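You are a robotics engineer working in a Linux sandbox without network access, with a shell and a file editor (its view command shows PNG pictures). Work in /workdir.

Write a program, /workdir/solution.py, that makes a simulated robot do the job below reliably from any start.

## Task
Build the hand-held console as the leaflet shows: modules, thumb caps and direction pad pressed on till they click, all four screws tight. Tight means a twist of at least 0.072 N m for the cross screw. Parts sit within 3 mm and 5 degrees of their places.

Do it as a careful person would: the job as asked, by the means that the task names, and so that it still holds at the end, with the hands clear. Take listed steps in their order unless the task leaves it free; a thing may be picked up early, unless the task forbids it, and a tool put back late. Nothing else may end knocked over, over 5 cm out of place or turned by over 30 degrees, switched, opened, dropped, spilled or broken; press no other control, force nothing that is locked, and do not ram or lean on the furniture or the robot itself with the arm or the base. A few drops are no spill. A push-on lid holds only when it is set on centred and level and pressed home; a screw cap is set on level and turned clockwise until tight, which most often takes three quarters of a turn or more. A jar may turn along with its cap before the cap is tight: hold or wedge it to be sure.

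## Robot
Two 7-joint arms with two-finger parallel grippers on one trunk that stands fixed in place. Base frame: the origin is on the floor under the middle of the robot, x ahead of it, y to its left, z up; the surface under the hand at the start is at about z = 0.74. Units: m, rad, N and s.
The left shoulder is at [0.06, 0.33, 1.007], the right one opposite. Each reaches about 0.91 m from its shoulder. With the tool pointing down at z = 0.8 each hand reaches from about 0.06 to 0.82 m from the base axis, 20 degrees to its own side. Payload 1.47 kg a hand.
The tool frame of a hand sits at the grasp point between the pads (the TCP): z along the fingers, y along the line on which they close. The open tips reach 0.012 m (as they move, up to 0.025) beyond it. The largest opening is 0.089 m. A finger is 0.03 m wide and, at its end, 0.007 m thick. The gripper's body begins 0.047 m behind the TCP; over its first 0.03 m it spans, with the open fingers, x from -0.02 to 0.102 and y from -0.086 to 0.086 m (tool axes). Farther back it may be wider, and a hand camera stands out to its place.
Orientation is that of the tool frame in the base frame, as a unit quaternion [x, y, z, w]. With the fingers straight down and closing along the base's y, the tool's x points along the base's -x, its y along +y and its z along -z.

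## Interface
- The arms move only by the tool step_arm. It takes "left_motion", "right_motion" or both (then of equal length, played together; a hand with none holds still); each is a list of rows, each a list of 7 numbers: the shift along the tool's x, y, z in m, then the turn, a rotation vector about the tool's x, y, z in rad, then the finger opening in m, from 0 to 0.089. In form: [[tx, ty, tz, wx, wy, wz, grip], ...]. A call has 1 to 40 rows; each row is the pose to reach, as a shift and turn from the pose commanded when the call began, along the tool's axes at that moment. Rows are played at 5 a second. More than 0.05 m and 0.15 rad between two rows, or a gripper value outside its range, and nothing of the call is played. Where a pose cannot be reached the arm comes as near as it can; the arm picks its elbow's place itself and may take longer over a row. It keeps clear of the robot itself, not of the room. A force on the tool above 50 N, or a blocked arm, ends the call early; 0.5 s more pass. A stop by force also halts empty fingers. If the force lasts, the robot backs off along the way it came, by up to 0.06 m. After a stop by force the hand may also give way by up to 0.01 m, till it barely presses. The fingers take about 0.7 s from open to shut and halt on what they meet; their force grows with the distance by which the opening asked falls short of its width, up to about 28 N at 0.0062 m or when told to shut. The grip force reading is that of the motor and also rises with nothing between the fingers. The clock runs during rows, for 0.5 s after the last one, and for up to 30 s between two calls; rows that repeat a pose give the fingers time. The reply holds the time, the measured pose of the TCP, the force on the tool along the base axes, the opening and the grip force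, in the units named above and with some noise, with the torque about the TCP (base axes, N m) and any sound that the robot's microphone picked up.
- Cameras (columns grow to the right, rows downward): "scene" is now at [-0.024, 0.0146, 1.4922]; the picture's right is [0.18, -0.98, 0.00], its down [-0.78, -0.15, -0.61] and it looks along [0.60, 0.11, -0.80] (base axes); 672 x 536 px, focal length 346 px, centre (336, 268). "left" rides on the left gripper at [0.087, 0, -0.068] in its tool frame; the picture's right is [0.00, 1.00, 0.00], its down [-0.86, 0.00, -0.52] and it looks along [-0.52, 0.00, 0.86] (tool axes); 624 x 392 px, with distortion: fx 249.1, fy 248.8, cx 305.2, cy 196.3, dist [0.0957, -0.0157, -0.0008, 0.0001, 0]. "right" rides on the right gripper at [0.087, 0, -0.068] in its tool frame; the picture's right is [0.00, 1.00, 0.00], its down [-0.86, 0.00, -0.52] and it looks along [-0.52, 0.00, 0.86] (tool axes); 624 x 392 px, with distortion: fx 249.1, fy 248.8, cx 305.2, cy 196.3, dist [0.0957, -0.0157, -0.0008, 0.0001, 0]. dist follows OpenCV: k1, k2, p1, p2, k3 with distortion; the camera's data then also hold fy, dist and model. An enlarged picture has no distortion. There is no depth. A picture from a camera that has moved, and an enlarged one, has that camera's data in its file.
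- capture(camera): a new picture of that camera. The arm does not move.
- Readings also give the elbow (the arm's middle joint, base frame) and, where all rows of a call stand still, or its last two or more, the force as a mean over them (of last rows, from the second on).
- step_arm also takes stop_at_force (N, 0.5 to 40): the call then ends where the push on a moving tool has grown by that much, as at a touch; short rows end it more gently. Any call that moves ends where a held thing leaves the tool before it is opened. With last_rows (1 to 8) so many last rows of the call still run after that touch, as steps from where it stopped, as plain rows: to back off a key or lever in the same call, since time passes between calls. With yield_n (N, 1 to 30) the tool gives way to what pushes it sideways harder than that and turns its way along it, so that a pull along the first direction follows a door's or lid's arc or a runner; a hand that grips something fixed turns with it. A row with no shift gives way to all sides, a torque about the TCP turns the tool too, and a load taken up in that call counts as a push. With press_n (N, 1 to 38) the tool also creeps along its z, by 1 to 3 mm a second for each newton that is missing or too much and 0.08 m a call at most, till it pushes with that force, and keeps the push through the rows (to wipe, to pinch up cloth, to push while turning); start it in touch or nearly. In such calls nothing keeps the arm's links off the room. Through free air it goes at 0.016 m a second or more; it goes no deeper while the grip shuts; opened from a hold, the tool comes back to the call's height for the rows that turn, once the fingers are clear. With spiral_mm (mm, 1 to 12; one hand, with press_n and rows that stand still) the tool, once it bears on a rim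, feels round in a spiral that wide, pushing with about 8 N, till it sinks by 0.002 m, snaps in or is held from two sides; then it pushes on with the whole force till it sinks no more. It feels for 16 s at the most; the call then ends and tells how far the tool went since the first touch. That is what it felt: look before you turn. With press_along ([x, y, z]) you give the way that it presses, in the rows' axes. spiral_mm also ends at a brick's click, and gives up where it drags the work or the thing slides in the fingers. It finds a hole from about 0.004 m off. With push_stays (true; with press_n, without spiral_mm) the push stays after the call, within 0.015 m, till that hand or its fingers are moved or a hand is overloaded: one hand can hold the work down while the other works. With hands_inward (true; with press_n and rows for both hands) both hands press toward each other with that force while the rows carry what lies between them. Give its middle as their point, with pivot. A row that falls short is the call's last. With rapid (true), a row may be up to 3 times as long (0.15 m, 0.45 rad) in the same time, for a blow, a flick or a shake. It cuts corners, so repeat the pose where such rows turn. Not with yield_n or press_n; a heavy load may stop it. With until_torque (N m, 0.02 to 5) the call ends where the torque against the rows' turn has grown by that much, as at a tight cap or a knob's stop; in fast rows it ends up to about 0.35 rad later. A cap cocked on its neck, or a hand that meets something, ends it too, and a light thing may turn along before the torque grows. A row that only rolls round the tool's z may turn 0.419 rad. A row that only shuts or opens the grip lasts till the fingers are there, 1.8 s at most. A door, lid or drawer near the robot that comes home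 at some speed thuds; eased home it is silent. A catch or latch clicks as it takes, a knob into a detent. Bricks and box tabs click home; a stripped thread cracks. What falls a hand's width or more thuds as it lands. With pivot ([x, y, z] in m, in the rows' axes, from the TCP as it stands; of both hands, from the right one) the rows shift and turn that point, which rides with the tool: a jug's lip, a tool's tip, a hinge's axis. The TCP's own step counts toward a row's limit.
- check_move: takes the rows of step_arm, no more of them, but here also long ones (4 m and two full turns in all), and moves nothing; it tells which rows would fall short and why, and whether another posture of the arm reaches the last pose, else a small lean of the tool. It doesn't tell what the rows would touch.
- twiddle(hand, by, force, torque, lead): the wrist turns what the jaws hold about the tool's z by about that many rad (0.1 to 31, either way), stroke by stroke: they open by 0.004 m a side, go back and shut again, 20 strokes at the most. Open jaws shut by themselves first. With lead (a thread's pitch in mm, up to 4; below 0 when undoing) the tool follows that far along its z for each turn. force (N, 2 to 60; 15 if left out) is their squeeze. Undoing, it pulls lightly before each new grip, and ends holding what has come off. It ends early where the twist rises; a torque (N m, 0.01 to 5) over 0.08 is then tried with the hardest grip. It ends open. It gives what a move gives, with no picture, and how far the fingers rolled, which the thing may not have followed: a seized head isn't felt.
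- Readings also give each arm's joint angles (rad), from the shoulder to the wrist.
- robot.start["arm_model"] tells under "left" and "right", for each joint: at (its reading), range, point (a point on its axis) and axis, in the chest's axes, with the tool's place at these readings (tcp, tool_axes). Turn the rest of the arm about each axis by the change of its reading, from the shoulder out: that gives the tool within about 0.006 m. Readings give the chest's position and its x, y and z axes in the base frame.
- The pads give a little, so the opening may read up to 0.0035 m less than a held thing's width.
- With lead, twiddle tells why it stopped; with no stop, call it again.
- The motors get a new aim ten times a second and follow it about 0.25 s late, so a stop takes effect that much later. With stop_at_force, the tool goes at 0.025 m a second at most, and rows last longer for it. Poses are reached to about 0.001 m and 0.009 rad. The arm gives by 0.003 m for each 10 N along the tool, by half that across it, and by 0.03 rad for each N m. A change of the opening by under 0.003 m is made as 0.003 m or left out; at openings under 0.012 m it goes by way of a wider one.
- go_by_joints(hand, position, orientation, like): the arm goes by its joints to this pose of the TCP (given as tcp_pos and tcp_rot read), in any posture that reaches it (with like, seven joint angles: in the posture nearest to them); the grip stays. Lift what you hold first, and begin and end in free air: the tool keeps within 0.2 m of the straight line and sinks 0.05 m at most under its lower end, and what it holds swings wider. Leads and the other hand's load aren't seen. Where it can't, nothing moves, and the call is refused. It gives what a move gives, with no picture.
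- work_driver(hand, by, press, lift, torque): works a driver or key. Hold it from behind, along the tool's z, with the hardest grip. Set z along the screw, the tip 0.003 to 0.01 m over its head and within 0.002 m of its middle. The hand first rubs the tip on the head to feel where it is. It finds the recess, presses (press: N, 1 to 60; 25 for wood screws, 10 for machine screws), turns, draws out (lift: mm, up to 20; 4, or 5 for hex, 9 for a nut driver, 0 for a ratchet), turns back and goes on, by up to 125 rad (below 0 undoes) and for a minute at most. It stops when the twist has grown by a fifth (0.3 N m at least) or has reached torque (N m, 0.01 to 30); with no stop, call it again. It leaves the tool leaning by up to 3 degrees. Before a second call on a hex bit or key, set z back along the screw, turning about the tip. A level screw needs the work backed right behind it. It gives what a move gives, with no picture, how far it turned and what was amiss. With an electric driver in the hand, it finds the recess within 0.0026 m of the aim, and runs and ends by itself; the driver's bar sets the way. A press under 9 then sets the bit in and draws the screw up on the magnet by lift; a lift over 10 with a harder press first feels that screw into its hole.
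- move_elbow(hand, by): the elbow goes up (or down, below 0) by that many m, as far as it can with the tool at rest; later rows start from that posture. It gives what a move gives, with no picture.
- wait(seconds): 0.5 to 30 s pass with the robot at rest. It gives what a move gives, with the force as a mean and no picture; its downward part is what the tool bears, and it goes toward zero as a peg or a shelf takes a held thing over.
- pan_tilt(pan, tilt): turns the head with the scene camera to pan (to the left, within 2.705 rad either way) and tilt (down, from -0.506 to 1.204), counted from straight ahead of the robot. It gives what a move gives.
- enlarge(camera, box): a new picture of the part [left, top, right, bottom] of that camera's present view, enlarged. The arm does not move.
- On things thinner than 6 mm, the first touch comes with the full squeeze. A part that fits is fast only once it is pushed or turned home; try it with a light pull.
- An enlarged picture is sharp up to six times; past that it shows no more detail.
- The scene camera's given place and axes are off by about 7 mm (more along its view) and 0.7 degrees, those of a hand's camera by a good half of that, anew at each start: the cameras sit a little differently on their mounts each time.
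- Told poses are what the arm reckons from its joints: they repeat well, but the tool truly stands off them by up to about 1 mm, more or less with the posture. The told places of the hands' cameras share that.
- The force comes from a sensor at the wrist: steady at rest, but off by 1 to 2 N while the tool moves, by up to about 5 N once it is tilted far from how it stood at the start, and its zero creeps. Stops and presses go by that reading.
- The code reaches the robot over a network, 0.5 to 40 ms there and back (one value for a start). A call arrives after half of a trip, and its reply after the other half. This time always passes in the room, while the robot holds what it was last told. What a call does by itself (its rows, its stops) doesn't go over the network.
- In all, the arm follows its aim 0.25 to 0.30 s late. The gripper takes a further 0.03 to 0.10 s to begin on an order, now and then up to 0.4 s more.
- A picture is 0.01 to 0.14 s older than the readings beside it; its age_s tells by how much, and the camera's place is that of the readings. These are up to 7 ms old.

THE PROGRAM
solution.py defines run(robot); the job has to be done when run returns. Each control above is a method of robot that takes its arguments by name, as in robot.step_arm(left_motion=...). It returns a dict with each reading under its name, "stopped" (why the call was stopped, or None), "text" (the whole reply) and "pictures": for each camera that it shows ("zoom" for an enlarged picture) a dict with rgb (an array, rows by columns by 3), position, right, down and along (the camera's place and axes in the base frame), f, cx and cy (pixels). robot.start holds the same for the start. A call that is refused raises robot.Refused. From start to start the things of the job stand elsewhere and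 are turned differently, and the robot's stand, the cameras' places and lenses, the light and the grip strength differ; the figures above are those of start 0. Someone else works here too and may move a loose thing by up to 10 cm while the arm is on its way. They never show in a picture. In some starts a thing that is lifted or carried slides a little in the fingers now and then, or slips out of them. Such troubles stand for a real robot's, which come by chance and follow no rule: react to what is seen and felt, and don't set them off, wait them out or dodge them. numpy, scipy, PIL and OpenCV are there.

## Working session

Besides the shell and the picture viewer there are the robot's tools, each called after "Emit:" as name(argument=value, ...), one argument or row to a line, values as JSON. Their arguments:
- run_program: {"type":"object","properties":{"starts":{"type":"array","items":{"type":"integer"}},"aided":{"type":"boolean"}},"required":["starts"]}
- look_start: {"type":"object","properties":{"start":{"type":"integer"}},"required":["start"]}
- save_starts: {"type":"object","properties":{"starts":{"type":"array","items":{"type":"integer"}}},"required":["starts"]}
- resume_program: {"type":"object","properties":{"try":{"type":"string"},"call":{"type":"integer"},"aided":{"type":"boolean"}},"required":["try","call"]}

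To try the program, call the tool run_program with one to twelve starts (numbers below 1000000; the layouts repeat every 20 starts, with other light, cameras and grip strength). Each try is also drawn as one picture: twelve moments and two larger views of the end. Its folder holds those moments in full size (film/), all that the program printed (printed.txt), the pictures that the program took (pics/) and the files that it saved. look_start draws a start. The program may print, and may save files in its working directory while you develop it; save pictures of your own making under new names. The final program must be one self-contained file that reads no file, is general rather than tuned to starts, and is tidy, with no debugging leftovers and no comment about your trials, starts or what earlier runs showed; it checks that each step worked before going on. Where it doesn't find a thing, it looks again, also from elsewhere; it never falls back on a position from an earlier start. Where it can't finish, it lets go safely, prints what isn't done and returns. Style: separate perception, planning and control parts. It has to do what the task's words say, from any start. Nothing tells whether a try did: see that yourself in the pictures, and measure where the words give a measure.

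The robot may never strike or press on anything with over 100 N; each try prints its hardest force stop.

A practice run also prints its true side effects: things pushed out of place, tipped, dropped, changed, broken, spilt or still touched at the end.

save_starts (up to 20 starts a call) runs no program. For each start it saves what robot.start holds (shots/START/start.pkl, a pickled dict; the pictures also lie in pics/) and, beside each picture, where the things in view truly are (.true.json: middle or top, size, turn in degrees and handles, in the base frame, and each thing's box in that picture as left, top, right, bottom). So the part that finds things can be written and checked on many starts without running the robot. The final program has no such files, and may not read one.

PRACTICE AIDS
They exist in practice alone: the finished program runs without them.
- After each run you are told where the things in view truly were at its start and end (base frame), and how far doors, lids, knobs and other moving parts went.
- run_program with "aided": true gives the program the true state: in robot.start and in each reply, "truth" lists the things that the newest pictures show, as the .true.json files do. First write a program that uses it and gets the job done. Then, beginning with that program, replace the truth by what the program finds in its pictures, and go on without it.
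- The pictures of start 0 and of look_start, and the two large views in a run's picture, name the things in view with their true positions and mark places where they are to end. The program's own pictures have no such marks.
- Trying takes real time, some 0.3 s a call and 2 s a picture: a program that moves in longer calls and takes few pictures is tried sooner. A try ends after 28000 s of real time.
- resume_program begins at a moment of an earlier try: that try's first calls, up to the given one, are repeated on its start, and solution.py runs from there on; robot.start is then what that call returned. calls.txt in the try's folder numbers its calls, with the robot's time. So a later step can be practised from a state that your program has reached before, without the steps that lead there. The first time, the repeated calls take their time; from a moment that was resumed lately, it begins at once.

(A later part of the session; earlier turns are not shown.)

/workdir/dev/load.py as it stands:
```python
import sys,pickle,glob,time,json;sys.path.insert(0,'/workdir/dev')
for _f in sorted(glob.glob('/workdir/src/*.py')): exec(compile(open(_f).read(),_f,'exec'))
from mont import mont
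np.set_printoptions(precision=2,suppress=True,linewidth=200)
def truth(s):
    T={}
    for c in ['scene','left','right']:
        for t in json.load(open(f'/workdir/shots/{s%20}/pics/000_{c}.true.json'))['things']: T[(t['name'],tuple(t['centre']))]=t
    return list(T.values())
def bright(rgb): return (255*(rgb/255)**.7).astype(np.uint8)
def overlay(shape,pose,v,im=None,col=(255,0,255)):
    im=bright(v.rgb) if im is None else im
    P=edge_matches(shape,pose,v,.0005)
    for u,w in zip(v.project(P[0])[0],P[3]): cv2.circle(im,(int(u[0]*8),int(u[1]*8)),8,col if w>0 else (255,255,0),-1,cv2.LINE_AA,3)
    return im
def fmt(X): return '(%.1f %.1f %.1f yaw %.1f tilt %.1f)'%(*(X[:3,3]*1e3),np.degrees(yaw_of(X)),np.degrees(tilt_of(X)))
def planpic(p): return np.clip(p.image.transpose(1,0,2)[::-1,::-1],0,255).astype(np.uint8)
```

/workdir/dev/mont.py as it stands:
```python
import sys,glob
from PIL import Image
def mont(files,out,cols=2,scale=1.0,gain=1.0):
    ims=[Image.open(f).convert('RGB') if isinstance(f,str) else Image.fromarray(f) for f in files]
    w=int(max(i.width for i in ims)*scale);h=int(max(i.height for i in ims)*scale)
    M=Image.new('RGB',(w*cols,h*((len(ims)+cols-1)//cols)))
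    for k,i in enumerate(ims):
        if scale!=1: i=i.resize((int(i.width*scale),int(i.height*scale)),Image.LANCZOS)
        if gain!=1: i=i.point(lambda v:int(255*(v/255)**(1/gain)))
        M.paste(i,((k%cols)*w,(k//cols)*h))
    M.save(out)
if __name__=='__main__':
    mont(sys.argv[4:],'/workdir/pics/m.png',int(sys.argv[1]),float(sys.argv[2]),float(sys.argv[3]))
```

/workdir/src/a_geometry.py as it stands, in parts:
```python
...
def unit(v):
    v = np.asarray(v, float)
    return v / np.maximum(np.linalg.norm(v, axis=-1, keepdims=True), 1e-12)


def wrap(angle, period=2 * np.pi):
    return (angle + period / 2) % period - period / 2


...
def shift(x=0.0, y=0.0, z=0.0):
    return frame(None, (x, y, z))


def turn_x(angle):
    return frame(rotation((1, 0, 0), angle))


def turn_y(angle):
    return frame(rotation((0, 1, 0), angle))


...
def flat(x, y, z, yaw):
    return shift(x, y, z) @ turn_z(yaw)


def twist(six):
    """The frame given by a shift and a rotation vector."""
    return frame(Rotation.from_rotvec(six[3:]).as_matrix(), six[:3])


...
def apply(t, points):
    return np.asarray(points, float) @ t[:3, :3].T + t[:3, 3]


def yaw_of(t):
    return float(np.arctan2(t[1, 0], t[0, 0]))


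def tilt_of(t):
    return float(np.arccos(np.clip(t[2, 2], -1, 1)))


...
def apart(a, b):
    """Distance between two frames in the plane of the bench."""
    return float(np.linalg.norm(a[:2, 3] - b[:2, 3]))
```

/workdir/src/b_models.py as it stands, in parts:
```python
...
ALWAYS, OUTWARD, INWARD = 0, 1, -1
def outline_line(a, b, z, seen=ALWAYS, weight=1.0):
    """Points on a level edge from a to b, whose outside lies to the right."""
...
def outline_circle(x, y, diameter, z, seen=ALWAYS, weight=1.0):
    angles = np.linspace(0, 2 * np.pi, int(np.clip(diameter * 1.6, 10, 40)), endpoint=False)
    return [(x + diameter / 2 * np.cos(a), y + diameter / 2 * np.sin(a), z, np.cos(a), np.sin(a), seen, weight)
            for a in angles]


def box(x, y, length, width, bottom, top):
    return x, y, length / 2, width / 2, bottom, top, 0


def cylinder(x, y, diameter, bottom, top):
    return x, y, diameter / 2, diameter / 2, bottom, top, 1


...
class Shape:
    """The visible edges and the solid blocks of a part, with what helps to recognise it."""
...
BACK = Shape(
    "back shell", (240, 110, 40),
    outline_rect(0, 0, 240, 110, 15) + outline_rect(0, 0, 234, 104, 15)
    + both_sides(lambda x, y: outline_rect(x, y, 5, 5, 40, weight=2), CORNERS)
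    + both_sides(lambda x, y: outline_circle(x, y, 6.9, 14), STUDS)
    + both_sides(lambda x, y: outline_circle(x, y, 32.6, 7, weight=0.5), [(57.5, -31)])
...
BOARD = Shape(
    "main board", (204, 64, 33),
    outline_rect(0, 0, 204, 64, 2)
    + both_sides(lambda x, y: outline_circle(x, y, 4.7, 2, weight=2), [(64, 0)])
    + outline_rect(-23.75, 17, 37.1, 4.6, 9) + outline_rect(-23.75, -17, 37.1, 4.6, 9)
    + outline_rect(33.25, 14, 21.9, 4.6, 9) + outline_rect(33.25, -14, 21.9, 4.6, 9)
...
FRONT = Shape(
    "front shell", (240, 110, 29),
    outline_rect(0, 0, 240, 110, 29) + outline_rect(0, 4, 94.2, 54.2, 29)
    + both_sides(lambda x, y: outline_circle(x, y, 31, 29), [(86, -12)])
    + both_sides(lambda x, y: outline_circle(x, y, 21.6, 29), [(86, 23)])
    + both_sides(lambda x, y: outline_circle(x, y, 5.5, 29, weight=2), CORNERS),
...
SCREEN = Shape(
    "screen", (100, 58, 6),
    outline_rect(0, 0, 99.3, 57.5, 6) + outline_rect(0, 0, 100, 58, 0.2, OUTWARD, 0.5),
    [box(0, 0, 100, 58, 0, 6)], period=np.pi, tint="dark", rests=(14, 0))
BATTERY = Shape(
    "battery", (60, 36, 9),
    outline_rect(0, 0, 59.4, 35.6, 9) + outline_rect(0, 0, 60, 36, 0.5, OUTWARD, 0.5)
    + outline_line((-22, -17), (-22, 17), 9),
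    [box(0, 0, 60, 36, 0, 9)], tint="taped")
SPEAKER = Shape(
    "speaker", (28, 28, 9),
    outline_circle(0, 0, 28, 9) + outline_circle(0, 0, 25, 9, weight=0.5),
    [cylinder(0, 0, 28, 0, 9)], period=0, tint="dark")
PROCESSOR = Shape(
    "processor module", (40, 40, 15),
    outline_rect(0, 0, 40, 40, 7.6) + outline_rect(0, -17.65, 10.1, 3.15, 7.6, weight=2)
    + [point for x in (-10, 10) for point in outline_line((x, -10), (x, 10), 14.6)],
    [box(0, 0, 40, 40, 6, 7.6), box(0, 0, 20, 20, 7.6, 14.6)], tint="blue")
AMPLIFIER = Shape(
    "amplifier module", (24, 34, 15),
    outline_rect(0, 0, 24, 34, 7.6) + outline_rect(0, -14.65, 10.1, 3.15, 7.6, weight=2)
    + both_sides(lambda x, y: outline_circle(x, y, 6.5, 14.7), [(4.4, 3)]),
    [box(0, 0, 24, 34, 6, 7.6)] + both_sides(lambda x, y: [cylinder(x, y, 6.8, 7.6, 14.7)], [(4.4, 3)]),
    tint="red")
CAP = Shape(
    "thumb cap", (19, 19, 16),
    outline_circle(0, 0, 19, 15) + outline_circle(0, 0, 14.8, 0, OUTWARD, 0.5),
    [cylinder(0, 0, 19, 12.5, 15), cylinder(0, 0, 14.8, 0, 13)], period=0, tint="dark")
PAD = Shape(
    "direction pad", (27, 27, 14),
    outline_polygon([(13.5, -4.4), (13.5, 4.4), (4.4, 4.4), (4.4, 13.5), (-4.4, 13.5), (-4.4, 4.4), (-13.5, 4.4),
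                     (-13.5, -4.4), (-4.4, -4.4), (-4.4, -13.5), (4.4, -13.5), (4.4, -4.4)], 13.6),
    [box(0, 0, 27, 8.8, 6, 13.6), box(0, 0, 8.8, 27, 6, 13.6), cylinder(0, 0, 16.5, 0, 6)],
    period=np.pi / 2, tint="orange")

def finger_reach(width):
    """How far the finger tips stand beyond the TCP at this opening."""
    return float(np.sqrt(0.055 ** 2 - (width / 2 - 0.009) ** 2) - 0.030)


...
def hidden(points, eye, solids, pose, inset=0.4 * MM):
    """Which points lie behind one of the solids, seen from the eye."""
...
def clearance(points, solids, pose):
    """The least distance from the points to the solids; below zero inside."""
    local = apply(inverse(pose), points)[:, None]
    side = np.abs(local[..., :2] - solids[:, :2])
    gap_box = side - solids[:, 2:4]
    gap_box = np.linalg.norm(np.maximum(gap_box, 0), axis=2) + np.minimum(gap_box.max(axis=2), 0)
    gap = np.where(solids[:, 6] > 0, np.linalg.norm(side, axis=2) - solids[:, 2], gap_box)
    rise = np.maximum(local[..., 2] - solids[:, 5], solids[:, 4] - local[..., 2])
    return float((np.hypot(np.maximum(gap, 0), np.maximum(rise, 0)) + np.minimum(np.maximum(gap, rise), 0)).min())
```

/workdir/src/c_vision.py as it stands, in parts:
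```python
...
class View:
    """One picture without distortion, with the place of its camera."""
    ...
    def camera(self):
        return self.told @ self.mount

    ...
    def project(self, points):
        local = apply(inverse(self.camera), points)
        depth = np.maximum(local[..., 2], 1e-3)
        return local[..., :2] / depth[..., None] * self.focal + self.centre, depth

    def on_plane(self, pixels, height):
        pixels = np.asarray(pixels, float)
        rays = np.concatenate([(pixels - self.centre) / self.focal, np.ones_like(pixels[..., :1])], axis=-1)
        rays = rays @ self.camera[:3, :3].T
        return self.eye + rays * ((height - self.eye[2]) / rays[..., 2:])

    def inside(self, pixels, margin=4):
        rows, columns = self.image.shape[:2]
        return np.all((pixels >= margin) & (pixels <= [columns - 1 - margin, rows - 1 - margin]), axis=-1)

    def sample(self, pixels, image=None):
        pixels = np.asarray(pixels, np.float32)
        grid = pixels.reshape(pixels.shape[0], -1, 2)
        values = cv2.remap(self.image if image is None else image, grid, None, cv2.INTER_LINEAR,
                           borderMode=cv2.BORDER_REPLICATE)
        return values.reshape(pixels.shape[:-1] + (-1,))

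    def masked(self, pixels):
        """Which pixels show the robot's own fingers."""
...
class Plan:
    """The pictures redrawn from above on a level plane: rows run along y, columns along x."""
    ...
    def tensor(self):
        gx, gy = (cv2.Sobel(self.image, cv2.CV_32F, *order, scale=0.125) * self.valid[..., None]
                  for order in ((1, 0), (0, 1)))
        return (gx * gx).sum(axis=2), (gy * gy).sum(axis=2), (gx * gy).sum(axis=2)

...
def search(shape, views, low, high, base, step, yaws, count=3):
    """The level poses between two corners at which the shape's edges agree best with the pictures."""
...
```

View /workdir/pics/m.png

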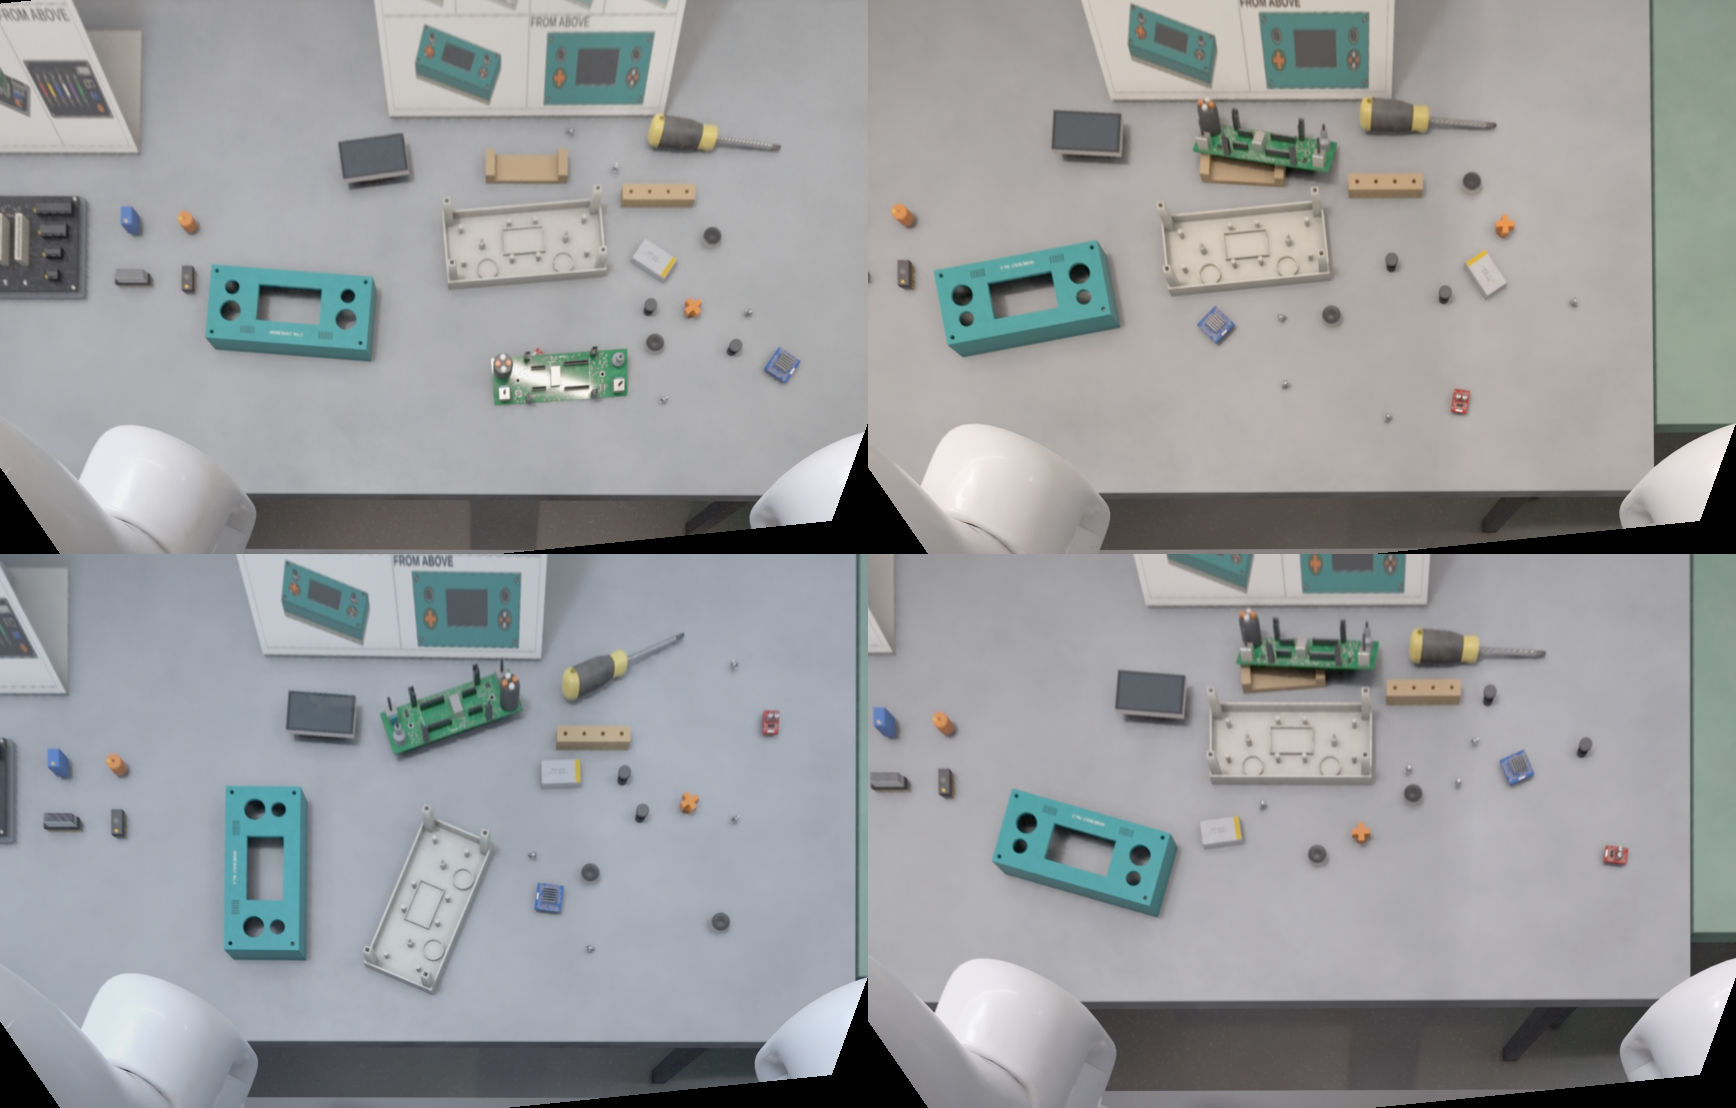

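```bash
cd /workdir; cat > dev/t2.py <<'E'
exec(open('/workdir/dev/load.py').read())
M=twist(np.array([-0.59,0.21,-3.44,0.78,-3.35,-4.15])*1e-3)
V=[View(d,M) for d in pickle.load(open('dev/views0.pkl','rb')) if d['tag']=='screw']
ims=[]
for v in V:
    p=Plan([v],(.605-.012,-.0635-.012),(.605+.012,-.0635+.012),.7425,.00007);im=planpic(p);ims.append(cv2.convertScaleAbs(im,alpha=1.6,beta=-110))
mont(ims[:4],'pics/m.png',4,1)
print([v.eye*1e3 for v in V[:4]])
v=View(pickle.load(open('shots/0/start.pkl','rb'))['pictures']['scene'])
d=json.load(open('runs/002_start0/pics/001_zoom.json'));d['rgb']=cv2.imread('runs/002_start0/pics/001_zoom.png');v=View(d)
g=cv2.cvtColor(d['rgb'],cv2.COLOR_BGR2GRAY)
for z in (.96,.98,1.0,1.02,1.04):
    a,b=v.on_plane([[31,28],[649,79]],z);print(z,a*1e3,b*1e3,np.linalg.norm(a-b))
print(v.on_plane([[590,520]],.74)*1e3)
E
python3 dev/t2.py
```

```text
[array([622.44, -64.11, 915.84]), array([709.71, -63.71, 880.67]), array([620.39,  23.99, 890.94]), array([527.9 , -19.37, 890.64])]
0.96 [1007.35  345.53  960.  ] [1017.14 -105.16  960.  ] 0.4507960490868978
0.98 [968.59 333.09 980.  ] [ 978.01 -100.66  980.  ] 0.4338551979374465
1.0 [ 929.84  320.66 1000.  ] [ 938.89  -96.16 1000.  ] 0.4169143467879952
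1.02 [ 891.08  308.22 1020.  ] [ 899.76  -91.66 1020.  ] 0.3999734956385439
1.04 [ 852.32  295.78 1040.  ] [ 860.64  -87.16 1040.  ] 0.38303264448909274
[[ 797.13 -114.88  740.  ]]
```

View /workdir/pics/m.png

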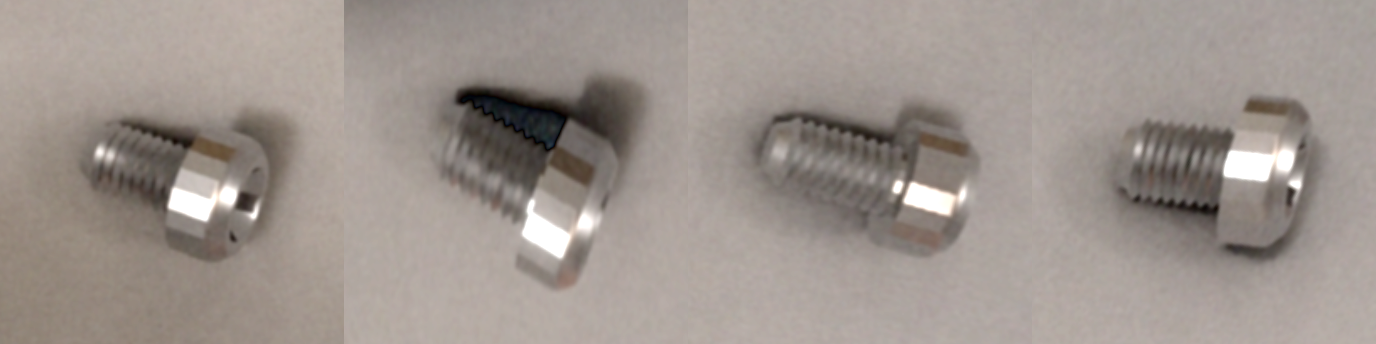

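```bash
cd /workdir; python3 - <<'E'
s=open('src/b_models.py').read()
s=s.replace('''

def finger_reach(width):''','''
LEAFLET_LEAN = np.radians(28)
LEAFLET = Shape(
    "leaflet", (60, 420, 260),
    [point for y in (-210, -105, 0, 105) for point in outline_line((0, y), (0, y + 105), 0)]
    + [(z * np.tan(LEAFLET_LEAN), side * 210, z, 0, side, ALWAYS, 4) for z in (6, 12, 18, 24) for side in (-1, 1)],
    [box(75, 0, 150, 430, 0, 300)])


class Screw(Shape):
    """The screw about its own axis: the origin is in the middle of the head's side, z points to its top."""

    TIP, UNDERSIDE, TOP = -9.5 * MM, -1.5 * MM, 2.5 * MM
    LYING = shift(z=4.74 * MM) @ turn_y(np.radians(71.3))
    SIDES = [(4.45, z) for z in (-1, -0.3, 0.3, 1)] + [(2.3, z) for z in np.arange(-8, -2.5, 0.8)]

    def __init__(self):
        rims = (outline_circle(0, 0, 8.9, -1.5, OUTWARD) + outline_circle(0, 0, 8.9, 1.5, OUTWARD)
                + outline_circle(0, 0, 6.6, 2.5, weight=0.5) + outline_circle(0, 0, 3.2, -9.5, OUTWARD, 0.7))
        super().__init__("screw", (9, 9, 12), rims, [cylinder(0, 0, 8.6, -1.5, 2.2)], period=0)
        self.weights = np.r_[self.weights, np.ones(2 * len(self.SIDES))]

    def edges(self, pose, eye):
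        points, tangents, visible = super().edges(pose, eye)
        sideways = unit(np.cross(pose[:3, 2], eye - pose[:3, 3]))
        sides = [pose[:3, 3] + (z * pose[:3, 2] + side * radius * sideways) * MM
                 for radius, z in self.SIDES for side in (-1, 1)]
        return (np.r_[points, sides], np.r_[tangents, np.tile(pose[:3, 2], (len(sides), 1))],
                np.r_[visible, np.ones(len(sides), bool)])

    def from_above(self):
        """The lying screw's outline and thread as a level shape whose x runs from the tip to the head."""
        points, tangents, visible = self.edges(self.LYING, UP)
        visible &= ~hidden(points, UP, self.solids, self.LYING)
        thread = apply(self.LYING, [(-1.9 * MM, y * MM, z * MM) for y in (-1, 1) for z in np.arange(-8, -3, 0.7)])
        points = np.r_[points[visible], thread]
        normals = np.r_[unit(np.cross(tangents[visible], UP)), np.tile((1, 0, 0), (len(thread), 1))]
        rows = np.c_[points / MM, normals[:, :2], np.zeros(len(points)), np.ones(len(points))]
        return Shape("screw", (20, 9, 9), rows, [box(-3.5, 0, 13, 9, 0, 9)], tint="metal")


def finger_reach(width):''')
s=s.replace('''    return float((np.hypot(np.maximum(gap, 0), np.maximum(rise, 0)) + np.minimum(np.maximum(gap, rise), 0)).min())
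''','''    return float((np.hypot(np.maximum(gap, 0), np.maximum(rise, 0)) + np.minimum(np.maximum(gap, rise), 0)).min())


SCREW = Screw()
LYING_SCREW = SCREW.from_above()
''')
open('src/b_models.py','w').write(s)
E
cat > src/d_survey.py <<'E'

# ======================================================================== perception: finding things

BENCH_LOW, BENCH_HIGH = (0.18, -0.56), (0.98, 0.74)


def disc(diameter):
    size = max(1, int(diameter)) | 1
    return cv2.getStructuringElement(cv2.MORPH_ELLIPSE, (size, size))


def tinted(colours, tint):
    """Which colours, given as shares of the bench's colour, go with a part's tint."""
    red, green, blue = np.moveaxis(colours, -1, 0)
    brightest, dimmest = colours.max(axis=-1), colours.min(axis=-1)
    grey = brightest < 1.22 * dimmest
    return {
        "pale": grey & (blue < 0.985 * green) & (green > 0.8),
        "green": (green > 1.18 * red) & (green > 1.08 * blue),
        "teal": (green > 1.18 * red) & (blue > 1.18 * red) & (green > 0.9 * blue),
        "blue": (blue > 1.2 * red) & (blue > 1.12 * green),
        "red": (red > 1.3 * green) & (green < 1.16 * blue),
        "orange": (red > 1.2 * green) & (green > 1.08 * blue),
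        "taped": (red > 1.25 * blue) & (green > 1.2 * blue) & (red < 1.25 * green),
        "dark": (brightest < 1.3 * dimmest) & (green < 0.86),
        "metal": grey,
    }[tint]


def tint_share(shape, pose, views, bench_colours):
    """The share of the part's top, or of the battery's tape, that shows the colour expected of it."""
    steps = np.linspace(-0.42, 0.42, 9)
    spots = np.array([(x, y, 0) for x in steps for y in steps]) * shape.size
    if shape.tint == "taped":
        spots[:, 0] = -0.026 + spots[:, 0] / 12
    x, y, hx, hy, _, top, is_round = shape.solids.T
    away = np.abs(spots[:, None, :2] - np.c_[x, y])
    over = np.where(is_round > 0, np.linalg.norm(away, axis=2) < 0.9 * hx, (away < np.c_[hx, hy]).all(axis=2))
    spots[:, 2] = (over * top).max(axis=1)
    shares = []
    for view, bench in zip(views, bench_colours):
        pixels = view.project(apply(pose, spots[over.any(axis=1)]))[0]
        pixels = pixels[view.inside(pixels) & ~view.masked(pixels)]
        if len(pixels):
            shares.append(tinted(view.sample(pixels[:, None])[:, 0] / bench, shape.tint))
    return float(np.concatenate(shares).mean()) if shares else 0.0


def bench_colour(view):
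    """The commonest colour among the plain, nearly grey parts of a picture."""
    pixels = view.image[::6, ::6].reshape(-1, 3)
    grey = pixels[(pixels.max(axis=1) < 1.25 * pixels.min(axis=1)) & (pixels[:, 1] > 0.75 * np.median(pixels[:, 1]))]
    return np.median(grey if len(grey) else pixels, axis=0)


def rate(shape, result, views):
    """How much a fit looks like the part, from 0 to 1."""
    colour = tint_share(shape, result.pose, views, [bench_colour(view) for view in views])
    return result.quality * float(np.clip(0.3 + colour / 0.5, 0, 1))


def yaws_for(shape, step):
    if shape.period == 0:
        return np.zeros(1)
    return np.linspace(0, shape.period, int(np.ceil(shape.period * shape.radius / (1.5 * step))), endpoint=False)


def recognise(shape, views, low, high, bases, step, blockers=(), count=3):
    """Fits of the part with its middle between two corners, each with its rating, the best first."""
    rated = []
    leaning = 0.25 if shape is BOARD else 0.01
    for base in bases:
        for _, pose in search(shape, views, low, high, base, step, yaws_for(shape, step), count):
            starts = [pose]
            if shape is BOARD:
                starts += [pose @ shift(z=-0.004) @ turn_x(side * 0.28) for side in (-1, 1)]
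            for start in starts:
                result = settle_fit(shape, start, views, 2 * step, leaning, blockers)
                rated.append((rate(shape, result, views), result))
    return sorted(rated, key=lambda entry: -entry[0])


def settle_fit(shape, pose, views, doubt, leaning=0.01, blockers=(), rise=None):
    """Fits a part that lies about `doubt` from the given pose."""
    rise = rise or (0.006 if leaning > 0.05 else 0.0012)
    swing = 1e-4 if shape.period == 0 else 2 * doubt / shape.radius
    spread = [2 * doubt, 2 * doubt, rise, leaning, leaning, swing]
    pixel = min(np.linalg.norm(view.eye - pose[:3, 3]) / view.focal for view in views)
    last = max(0.4 * MM, 1.5 * pixel)
    reaches = np.geomspace(max(doubt, last) * (2 if leaning > 0.05 else 1), last, 6 if leaning > 0.05 else 4)
    if shape is not LYING_SCREW:
        return fit(shape, pose, views, spread, reaches, blockers)
    result = fit(SCREW, pose @ Screw.LYING, views, [rise, 2 * doubt, 2 * doubt, 0.2, 0.01, 1e-4], reaches, blockers)
    head, axis = result.pose[:3, 3], result.pose[:3, 2]
    result.pose = flat(head[0], head[1], head[2] - Screw.LYING[2, 3], np.arctan2(axis[1], axis[0]))
    return result


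class Survey:
    """The bench from above: where it is bare, where the leaflet stands and where parts may lie."""

    def __init__(self, views, height, low=BENCH_LOW, high=BENCH_HIGH, step=1.2 * MM):
        self.views, self.height = views, height
        self.plan = plan = Plan(views, low, high, height + 0.004, step)
        xx, yy, _ = plan.tensor()
        self.edge = np.sqrt(xx + yy)
        self.colour = np.median(plan.image[plan.valid], axis=0)
        colours = plan.image / self.colour
        odd = (colours.max(axis=2) > 1.2 * colours.min(axis=2)) | (colours[..., 1] < 0.66)
        busy = (self.edge > max(3.2, 5 * np.median(self.edge[plan.valid]))) | odd | ~plan.valid
        busy = cv2.morphologyEx(busy.astype(np.uint8), cv2.MORPH_CLOSE, disc(0.009 / step))
        _, labels, stats, _ = cv2.connectedComponentsWithStats(1 - busy, connectivity=4)
        self.bare = labels == 1 + np.argmax(stats[1:, cv2.CC_STAT_AREA]) if len(stats) > 1 else labels < 0
        self.colours = colours

    def leaflet(self):
        found = search(LEAFLET, self.views, (0.68, -0.25), (0.96, 0.4), self.height, 2 * MM,
                       np.radians(np.arange(-4, 4.1, 0.5)), 1)
        return found[0][1] if found and found[0][0] > 0.25 else None

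    def covered_by(self, shape, pose, margin):
        """The cells that a part hides from the camera."""
        mask = np.zeros(self.bare.shape, np.uint8)
        eye = self.views[0].eye
        signs = np.array(list(itertools.product((-1, 1), (-1, 1), (0, 1))))
        for x, y, hx, hy, _, top, _ in shape.solids:
            corners = apply(pose, [x, y, 0] + signs * [hx, hy, top])
            corners = eye + (corners - eye) * ((self.plan.height - eye[2]) / (corners[:, 2:] - eye[2]))
            cells = np.round((corners[:, :2] - self.plan.low) / self.plan.step).astype(np.int32)
            cv2.fillConvexPoly(mask, cv2.convexHull(cells), 1)
        return cv2.dilate(mask, disc(2 * margin / self.plan.step)) > 0

    def room(self, without=(), with_parts=(), margin=6 * MM):
        """For each cell the distance to the nearest thing, leaving some parts out and adding others."""
        bare = self.bare.copy()
        for shape, pose in without:
            bare |= self.covered_by(shape, pose, margin)
        for shape, pose in with_parts:
            bare &= ~self.covered_by(shape, pose, 0)
        return cv2.distanceTransform(bare.astype(np.uint8), cv2.DIST_L2, 5) * self.plan.step

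    def windows(self, shape, allowed):
        """Boxes in which the part's middle may lie."""
        step = self.plan.step
        narrow = shape.size[:2].min()
        filled = cv2.erode((~self.bare & self.plan.valid).astype(np.uint8), disc(0.55 * narrow / step)) > 0
        tint = (tinted(self.colours, shape.tint) & ~self.bare).astype(np.float32)
        around = int(2 * shape.radius * (1 if shape.tint == "taped" else 0.5) / step) | 1
        share = cv2.blur(tint, (around, around))
        likely = filled & allowed & (share > (0.02 if shape.tint == "taped" else 0.12))
        _, _, stats, _ = cv2.connectedComponentsWithStats(likely.astype(np.uint8))
        boxes = [(self.plan.low + step * (s[:2] - 5), self.plan.low + step * (s[:2] + s[2:4] + 5)) for s in stats[1:]]
        return [b for b in boxes if np.prod(b[1] - b[0]) < max(0.012, 12 * shape.size[0] * shape.size[1])]

    def specks(self, allowed):
        """Small grey spots full of edges, as a screw is, the likeliest first."""
        step = self.plan.step
        edge = np.minimum(self.edge, 12)
        mark = cv2.GaussianBlur(edge, (0, 0), 0.003 / step) - 1.5 * cv2.GaussianBlur(edge, (0, 0), 0.008 / step)
        coloured = (self.colours.max(axis=2) > 1.25 * self.colours.min(axis=2)) & self.plan.valid
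        dark = cv2.blur(self.colours[..., 1], (7, 7)) < 0.74
        mark[cv2.dilate((coloured | dark).astype(np.uint8), disc(0.009 / step)) > 0] = 0
        near_bare = cv2.blur(self.bare.astype(np.float32), (int(0.034 / step),) * 2)
        mark *= np.clip(near_bare / 0.7, 0, 1) * allowed
        peaks = (mark == cv2.dilate(mark, disc(0.016 / step))) & (mark > 0.6)
        order = np.argsort(-mark[peaks])[:12]
        return [(min(1.0, float(m) / 4), flat(*p[:2], self.height, 0))
                for m, p in zip(mark[peaks][order], self.plan.points[peaks][order])]

    def candidates(self, shape, allowed):
        """Poses at which the part seems to lie, each with its rating, the best first."""
        if shape is LYING_SCREW:
            return self.specks(allowed)
        step = float(np.clip(shape.radius / 45, 0.8 * MM, 2.5 * MM))
        rated = []
        for low, high in self.windows(shape, allowed):
            views = [view for view in self.views if view.inside(view.project(
                np.array([(x, y, self.height) for x in np.linspace(low[0], high[0], 3) + [-shape.radius, 0, shape.radius]
                          for y in np.linspace(low[1], high[1], 3) + [-shape.radius, 0, shape.radius]]))[0]).any()]
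            if views:
                rated += recognise(shape, views, low, high, self.height + shape.rests, step)
        kept = []
        for rating, result in sorted(rated, key=lambda entry: -entry[0]):
            if rating > 0.25 and all(apart(result.pose, pose) > 0.4 * shape.size[:2].min() for _, pose in kept):
                kept.append((rating, result.pose))
        return kept

E
cat > dev/t3.py <<'E'
exec(open('/workdir/dev/load.py').read())
NAMES={'beige back shell':BACK,'green main board':BOARD,'teal front shell':FRONT,'black screen':SCREEN,'silver flat battery':BATTERY,'round speaker':SPEAKER,'blue processor module':PROCESSOR,'red amplifier module':AMPLIFIER,'black thumb cap':CAP,'orange direction pad':PAD,'cross screw':LYING_SCREW}
ims=[]
for s in map(int,sys.argv[1:]):
    D=pickle.load(open(f'dev/surveys/{s}.pkl','rb'));V=[View(d) for d in D[1:]];t=time.time()
    S=Survey(V,.74);L=S.leaflet();T=truth(s);out=[]
    allowed=S.plan.points[...,0]<L[0,3]
    for n,sh in NAMES.items():
        C=S.candidates(sh,allowed);tr=[x for x in T if x['name']==n];o=[]
        for r,X in C[:len(tr)+2]:
            k=min(tr,key=lambda x:np.hypot(*(X[:2,3]-x['centre'][:2])));d=np.hypot(*(X[:2,3]-k['centre'][:2]))
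            dy=np.degrees(wrap(yaw_of(X)-np.radians(k['yaw']),sh.period)) if sh.period and sh is not LYING_SCREW else 0
            o.append(('%.2f'%r)+('' if d<.025 else 'X')+('' if abs(dy)<5 or d>.025 else '/y%d'%dy)+('/t%d'%np.degrees(tilt_of(X)) if sh is BOARD else ''))
        out.append(n.split()[-2 if 'module' in n or 'shell' in n else -1][:5]+' '+','.join(o))
    print(s,'%.0fs'%(time.time()-t),'L%.3f,%.3f'%tuple(L[:2,3]),' | '.join(out))
    im=planpic(S.plan);m=S.bare.T[::-1,::-1];im[m]=im[m]*.5+[0,0,100];ims.append(im)
mont(ims[:2],'pics/m.png',2,.6)
E
python3 dev/t3.py 5 9 3 4 7 10 15 18
```

```text
5 16s L0.812,-0.042 back 0.67,0.36X,0.27X | board 0.70/t14 | front 0.83 | scree 0.99,0.76X,0.74X | batte 0.87,0.67X,0.60X | speak 0.70X,0.67X,0.60,0.57X | proce 0.96,0.36X | ampli 0.31/y136 | cap 0.87,0.82,0.78X,0.74X | pad 0.99,0.57X,0.51 | screw 0.73X,0.68,0.66X,0.65X,0.63,0.57X
9 16s L0.832,0.150 back 0.63,0.34X,0.27X | board 0.85/t0,0.42X/t2 | front 0.95,0.34X,0.26X | scree 0.98,0.77X,0.74X | batte 0.91,0.51X,0.40X | speak 0.68,0.68X,0.65,0.61X | proce 0.90/y-90,0.47X | ampli 0.92 | cap 0.91,0.88,0.84X,0.73X | pad 1.00,0.77X,0.48 | screw 0.62X,0.62,0.61,0.60X,0.57,0.57X
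3 16s L0.802,0.156 back 0.45 | board 0.87/t0,0.35X/t12,0.30X/t1 | front 0.90 | scree 0.98,0.67X,0.65X | batte 0.95,0.73X,0.72X | speak 0.84,0.68,0.57X,0.54X | proce 0.85 | ampli 1.00 | cap 0.88,0.83,0.72X,0.70X | pad 1.00,0.81X,0.55X | screw 0.67X,0.61,0.51X,0.49X,0.48,0.48X
4 14s L0.804,0.182 back 0.84,0.27X | board 0.53/t13 | front 0.96,0.33X | scree 0.98,0.65X,0.63X | batte 1.00,0.70X,0.38X | speak 0.68,0.68,0.64X,0.57X | proce 0.83 | ampli 0.84 | cap 0.91,0.90X,0.87,0.80X | pad 0.90,0.52X,0.52X | screw 0.61,0.59,0.51,0.49,0.45X,0.39
7 18s L0.838,0.174 back 0.84 | board 0.60/t13,0.45X/t4 | front 0.91,0.26X | scree 1.00,0.62X,0.56X | batte 0.96,0.71X,0.58X | speak 0.81,0.73X,0.70,0.60X | proce 0.95 | ampli 0.93 | cap 0.93,0.91,0.66X,0.63X | pad 0.92,0.65X,0.53X | screw 0.56,0.50,0.48,0.47,0.47,0.44X
10 16s L0.784,0.054 back 0.60/y179,0.32X | board 0.87/t0,0.40X/t17 | front 0.86 | scree 1.00,0.81X,0.73X | batte 0.99,0.71X,0.59X | speak 0.72X,0.65X,0.64X,0.64X | proce 0.87,0.50X | ampli 0.91 | cap 0.94,0.94,0.75X,0.72X | pad 0.99,0.60X,0.55X | screw 0.60,0.58,0.55X,0.55,0.55X,0.54X
15 14s L0.788,0.112 back 0.54,0.31X,0.26X | board 0.64/t20,0.35X/t20 | front 0.91 | scree 0.99,0.69X,0.60X | batte 0.87,0.75X,0.70X | speak 0.69X,0.65,0.65X,0.64X | proce 0.88/y-91,0.51X | ampli 0.90 | cap 0.94,0.94,0.71X,0.67X | pad 1.00,0.71,0.71 | screw 0.70X,0.57,0.57X,0.55,0.53X,0.52X
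18 14s L0.910,0.124 back 0.71/y179,0.31X | board 0.51/t7,0.28/y-173/t2 | front 0.99,0.30X | scree 0.98,0.63X,0.58X | batte 0.85 | speak 0.80,0.72,0.68X,0.68X | proce 0.86/y-89,0.46X | ampli 0.93 | cap 0.83,0.80,0.72X,0.71X | pad 1.00,0.68,0.58X | screw 0.62,0.59,0.57X,0.56,0.52X,0.49
```

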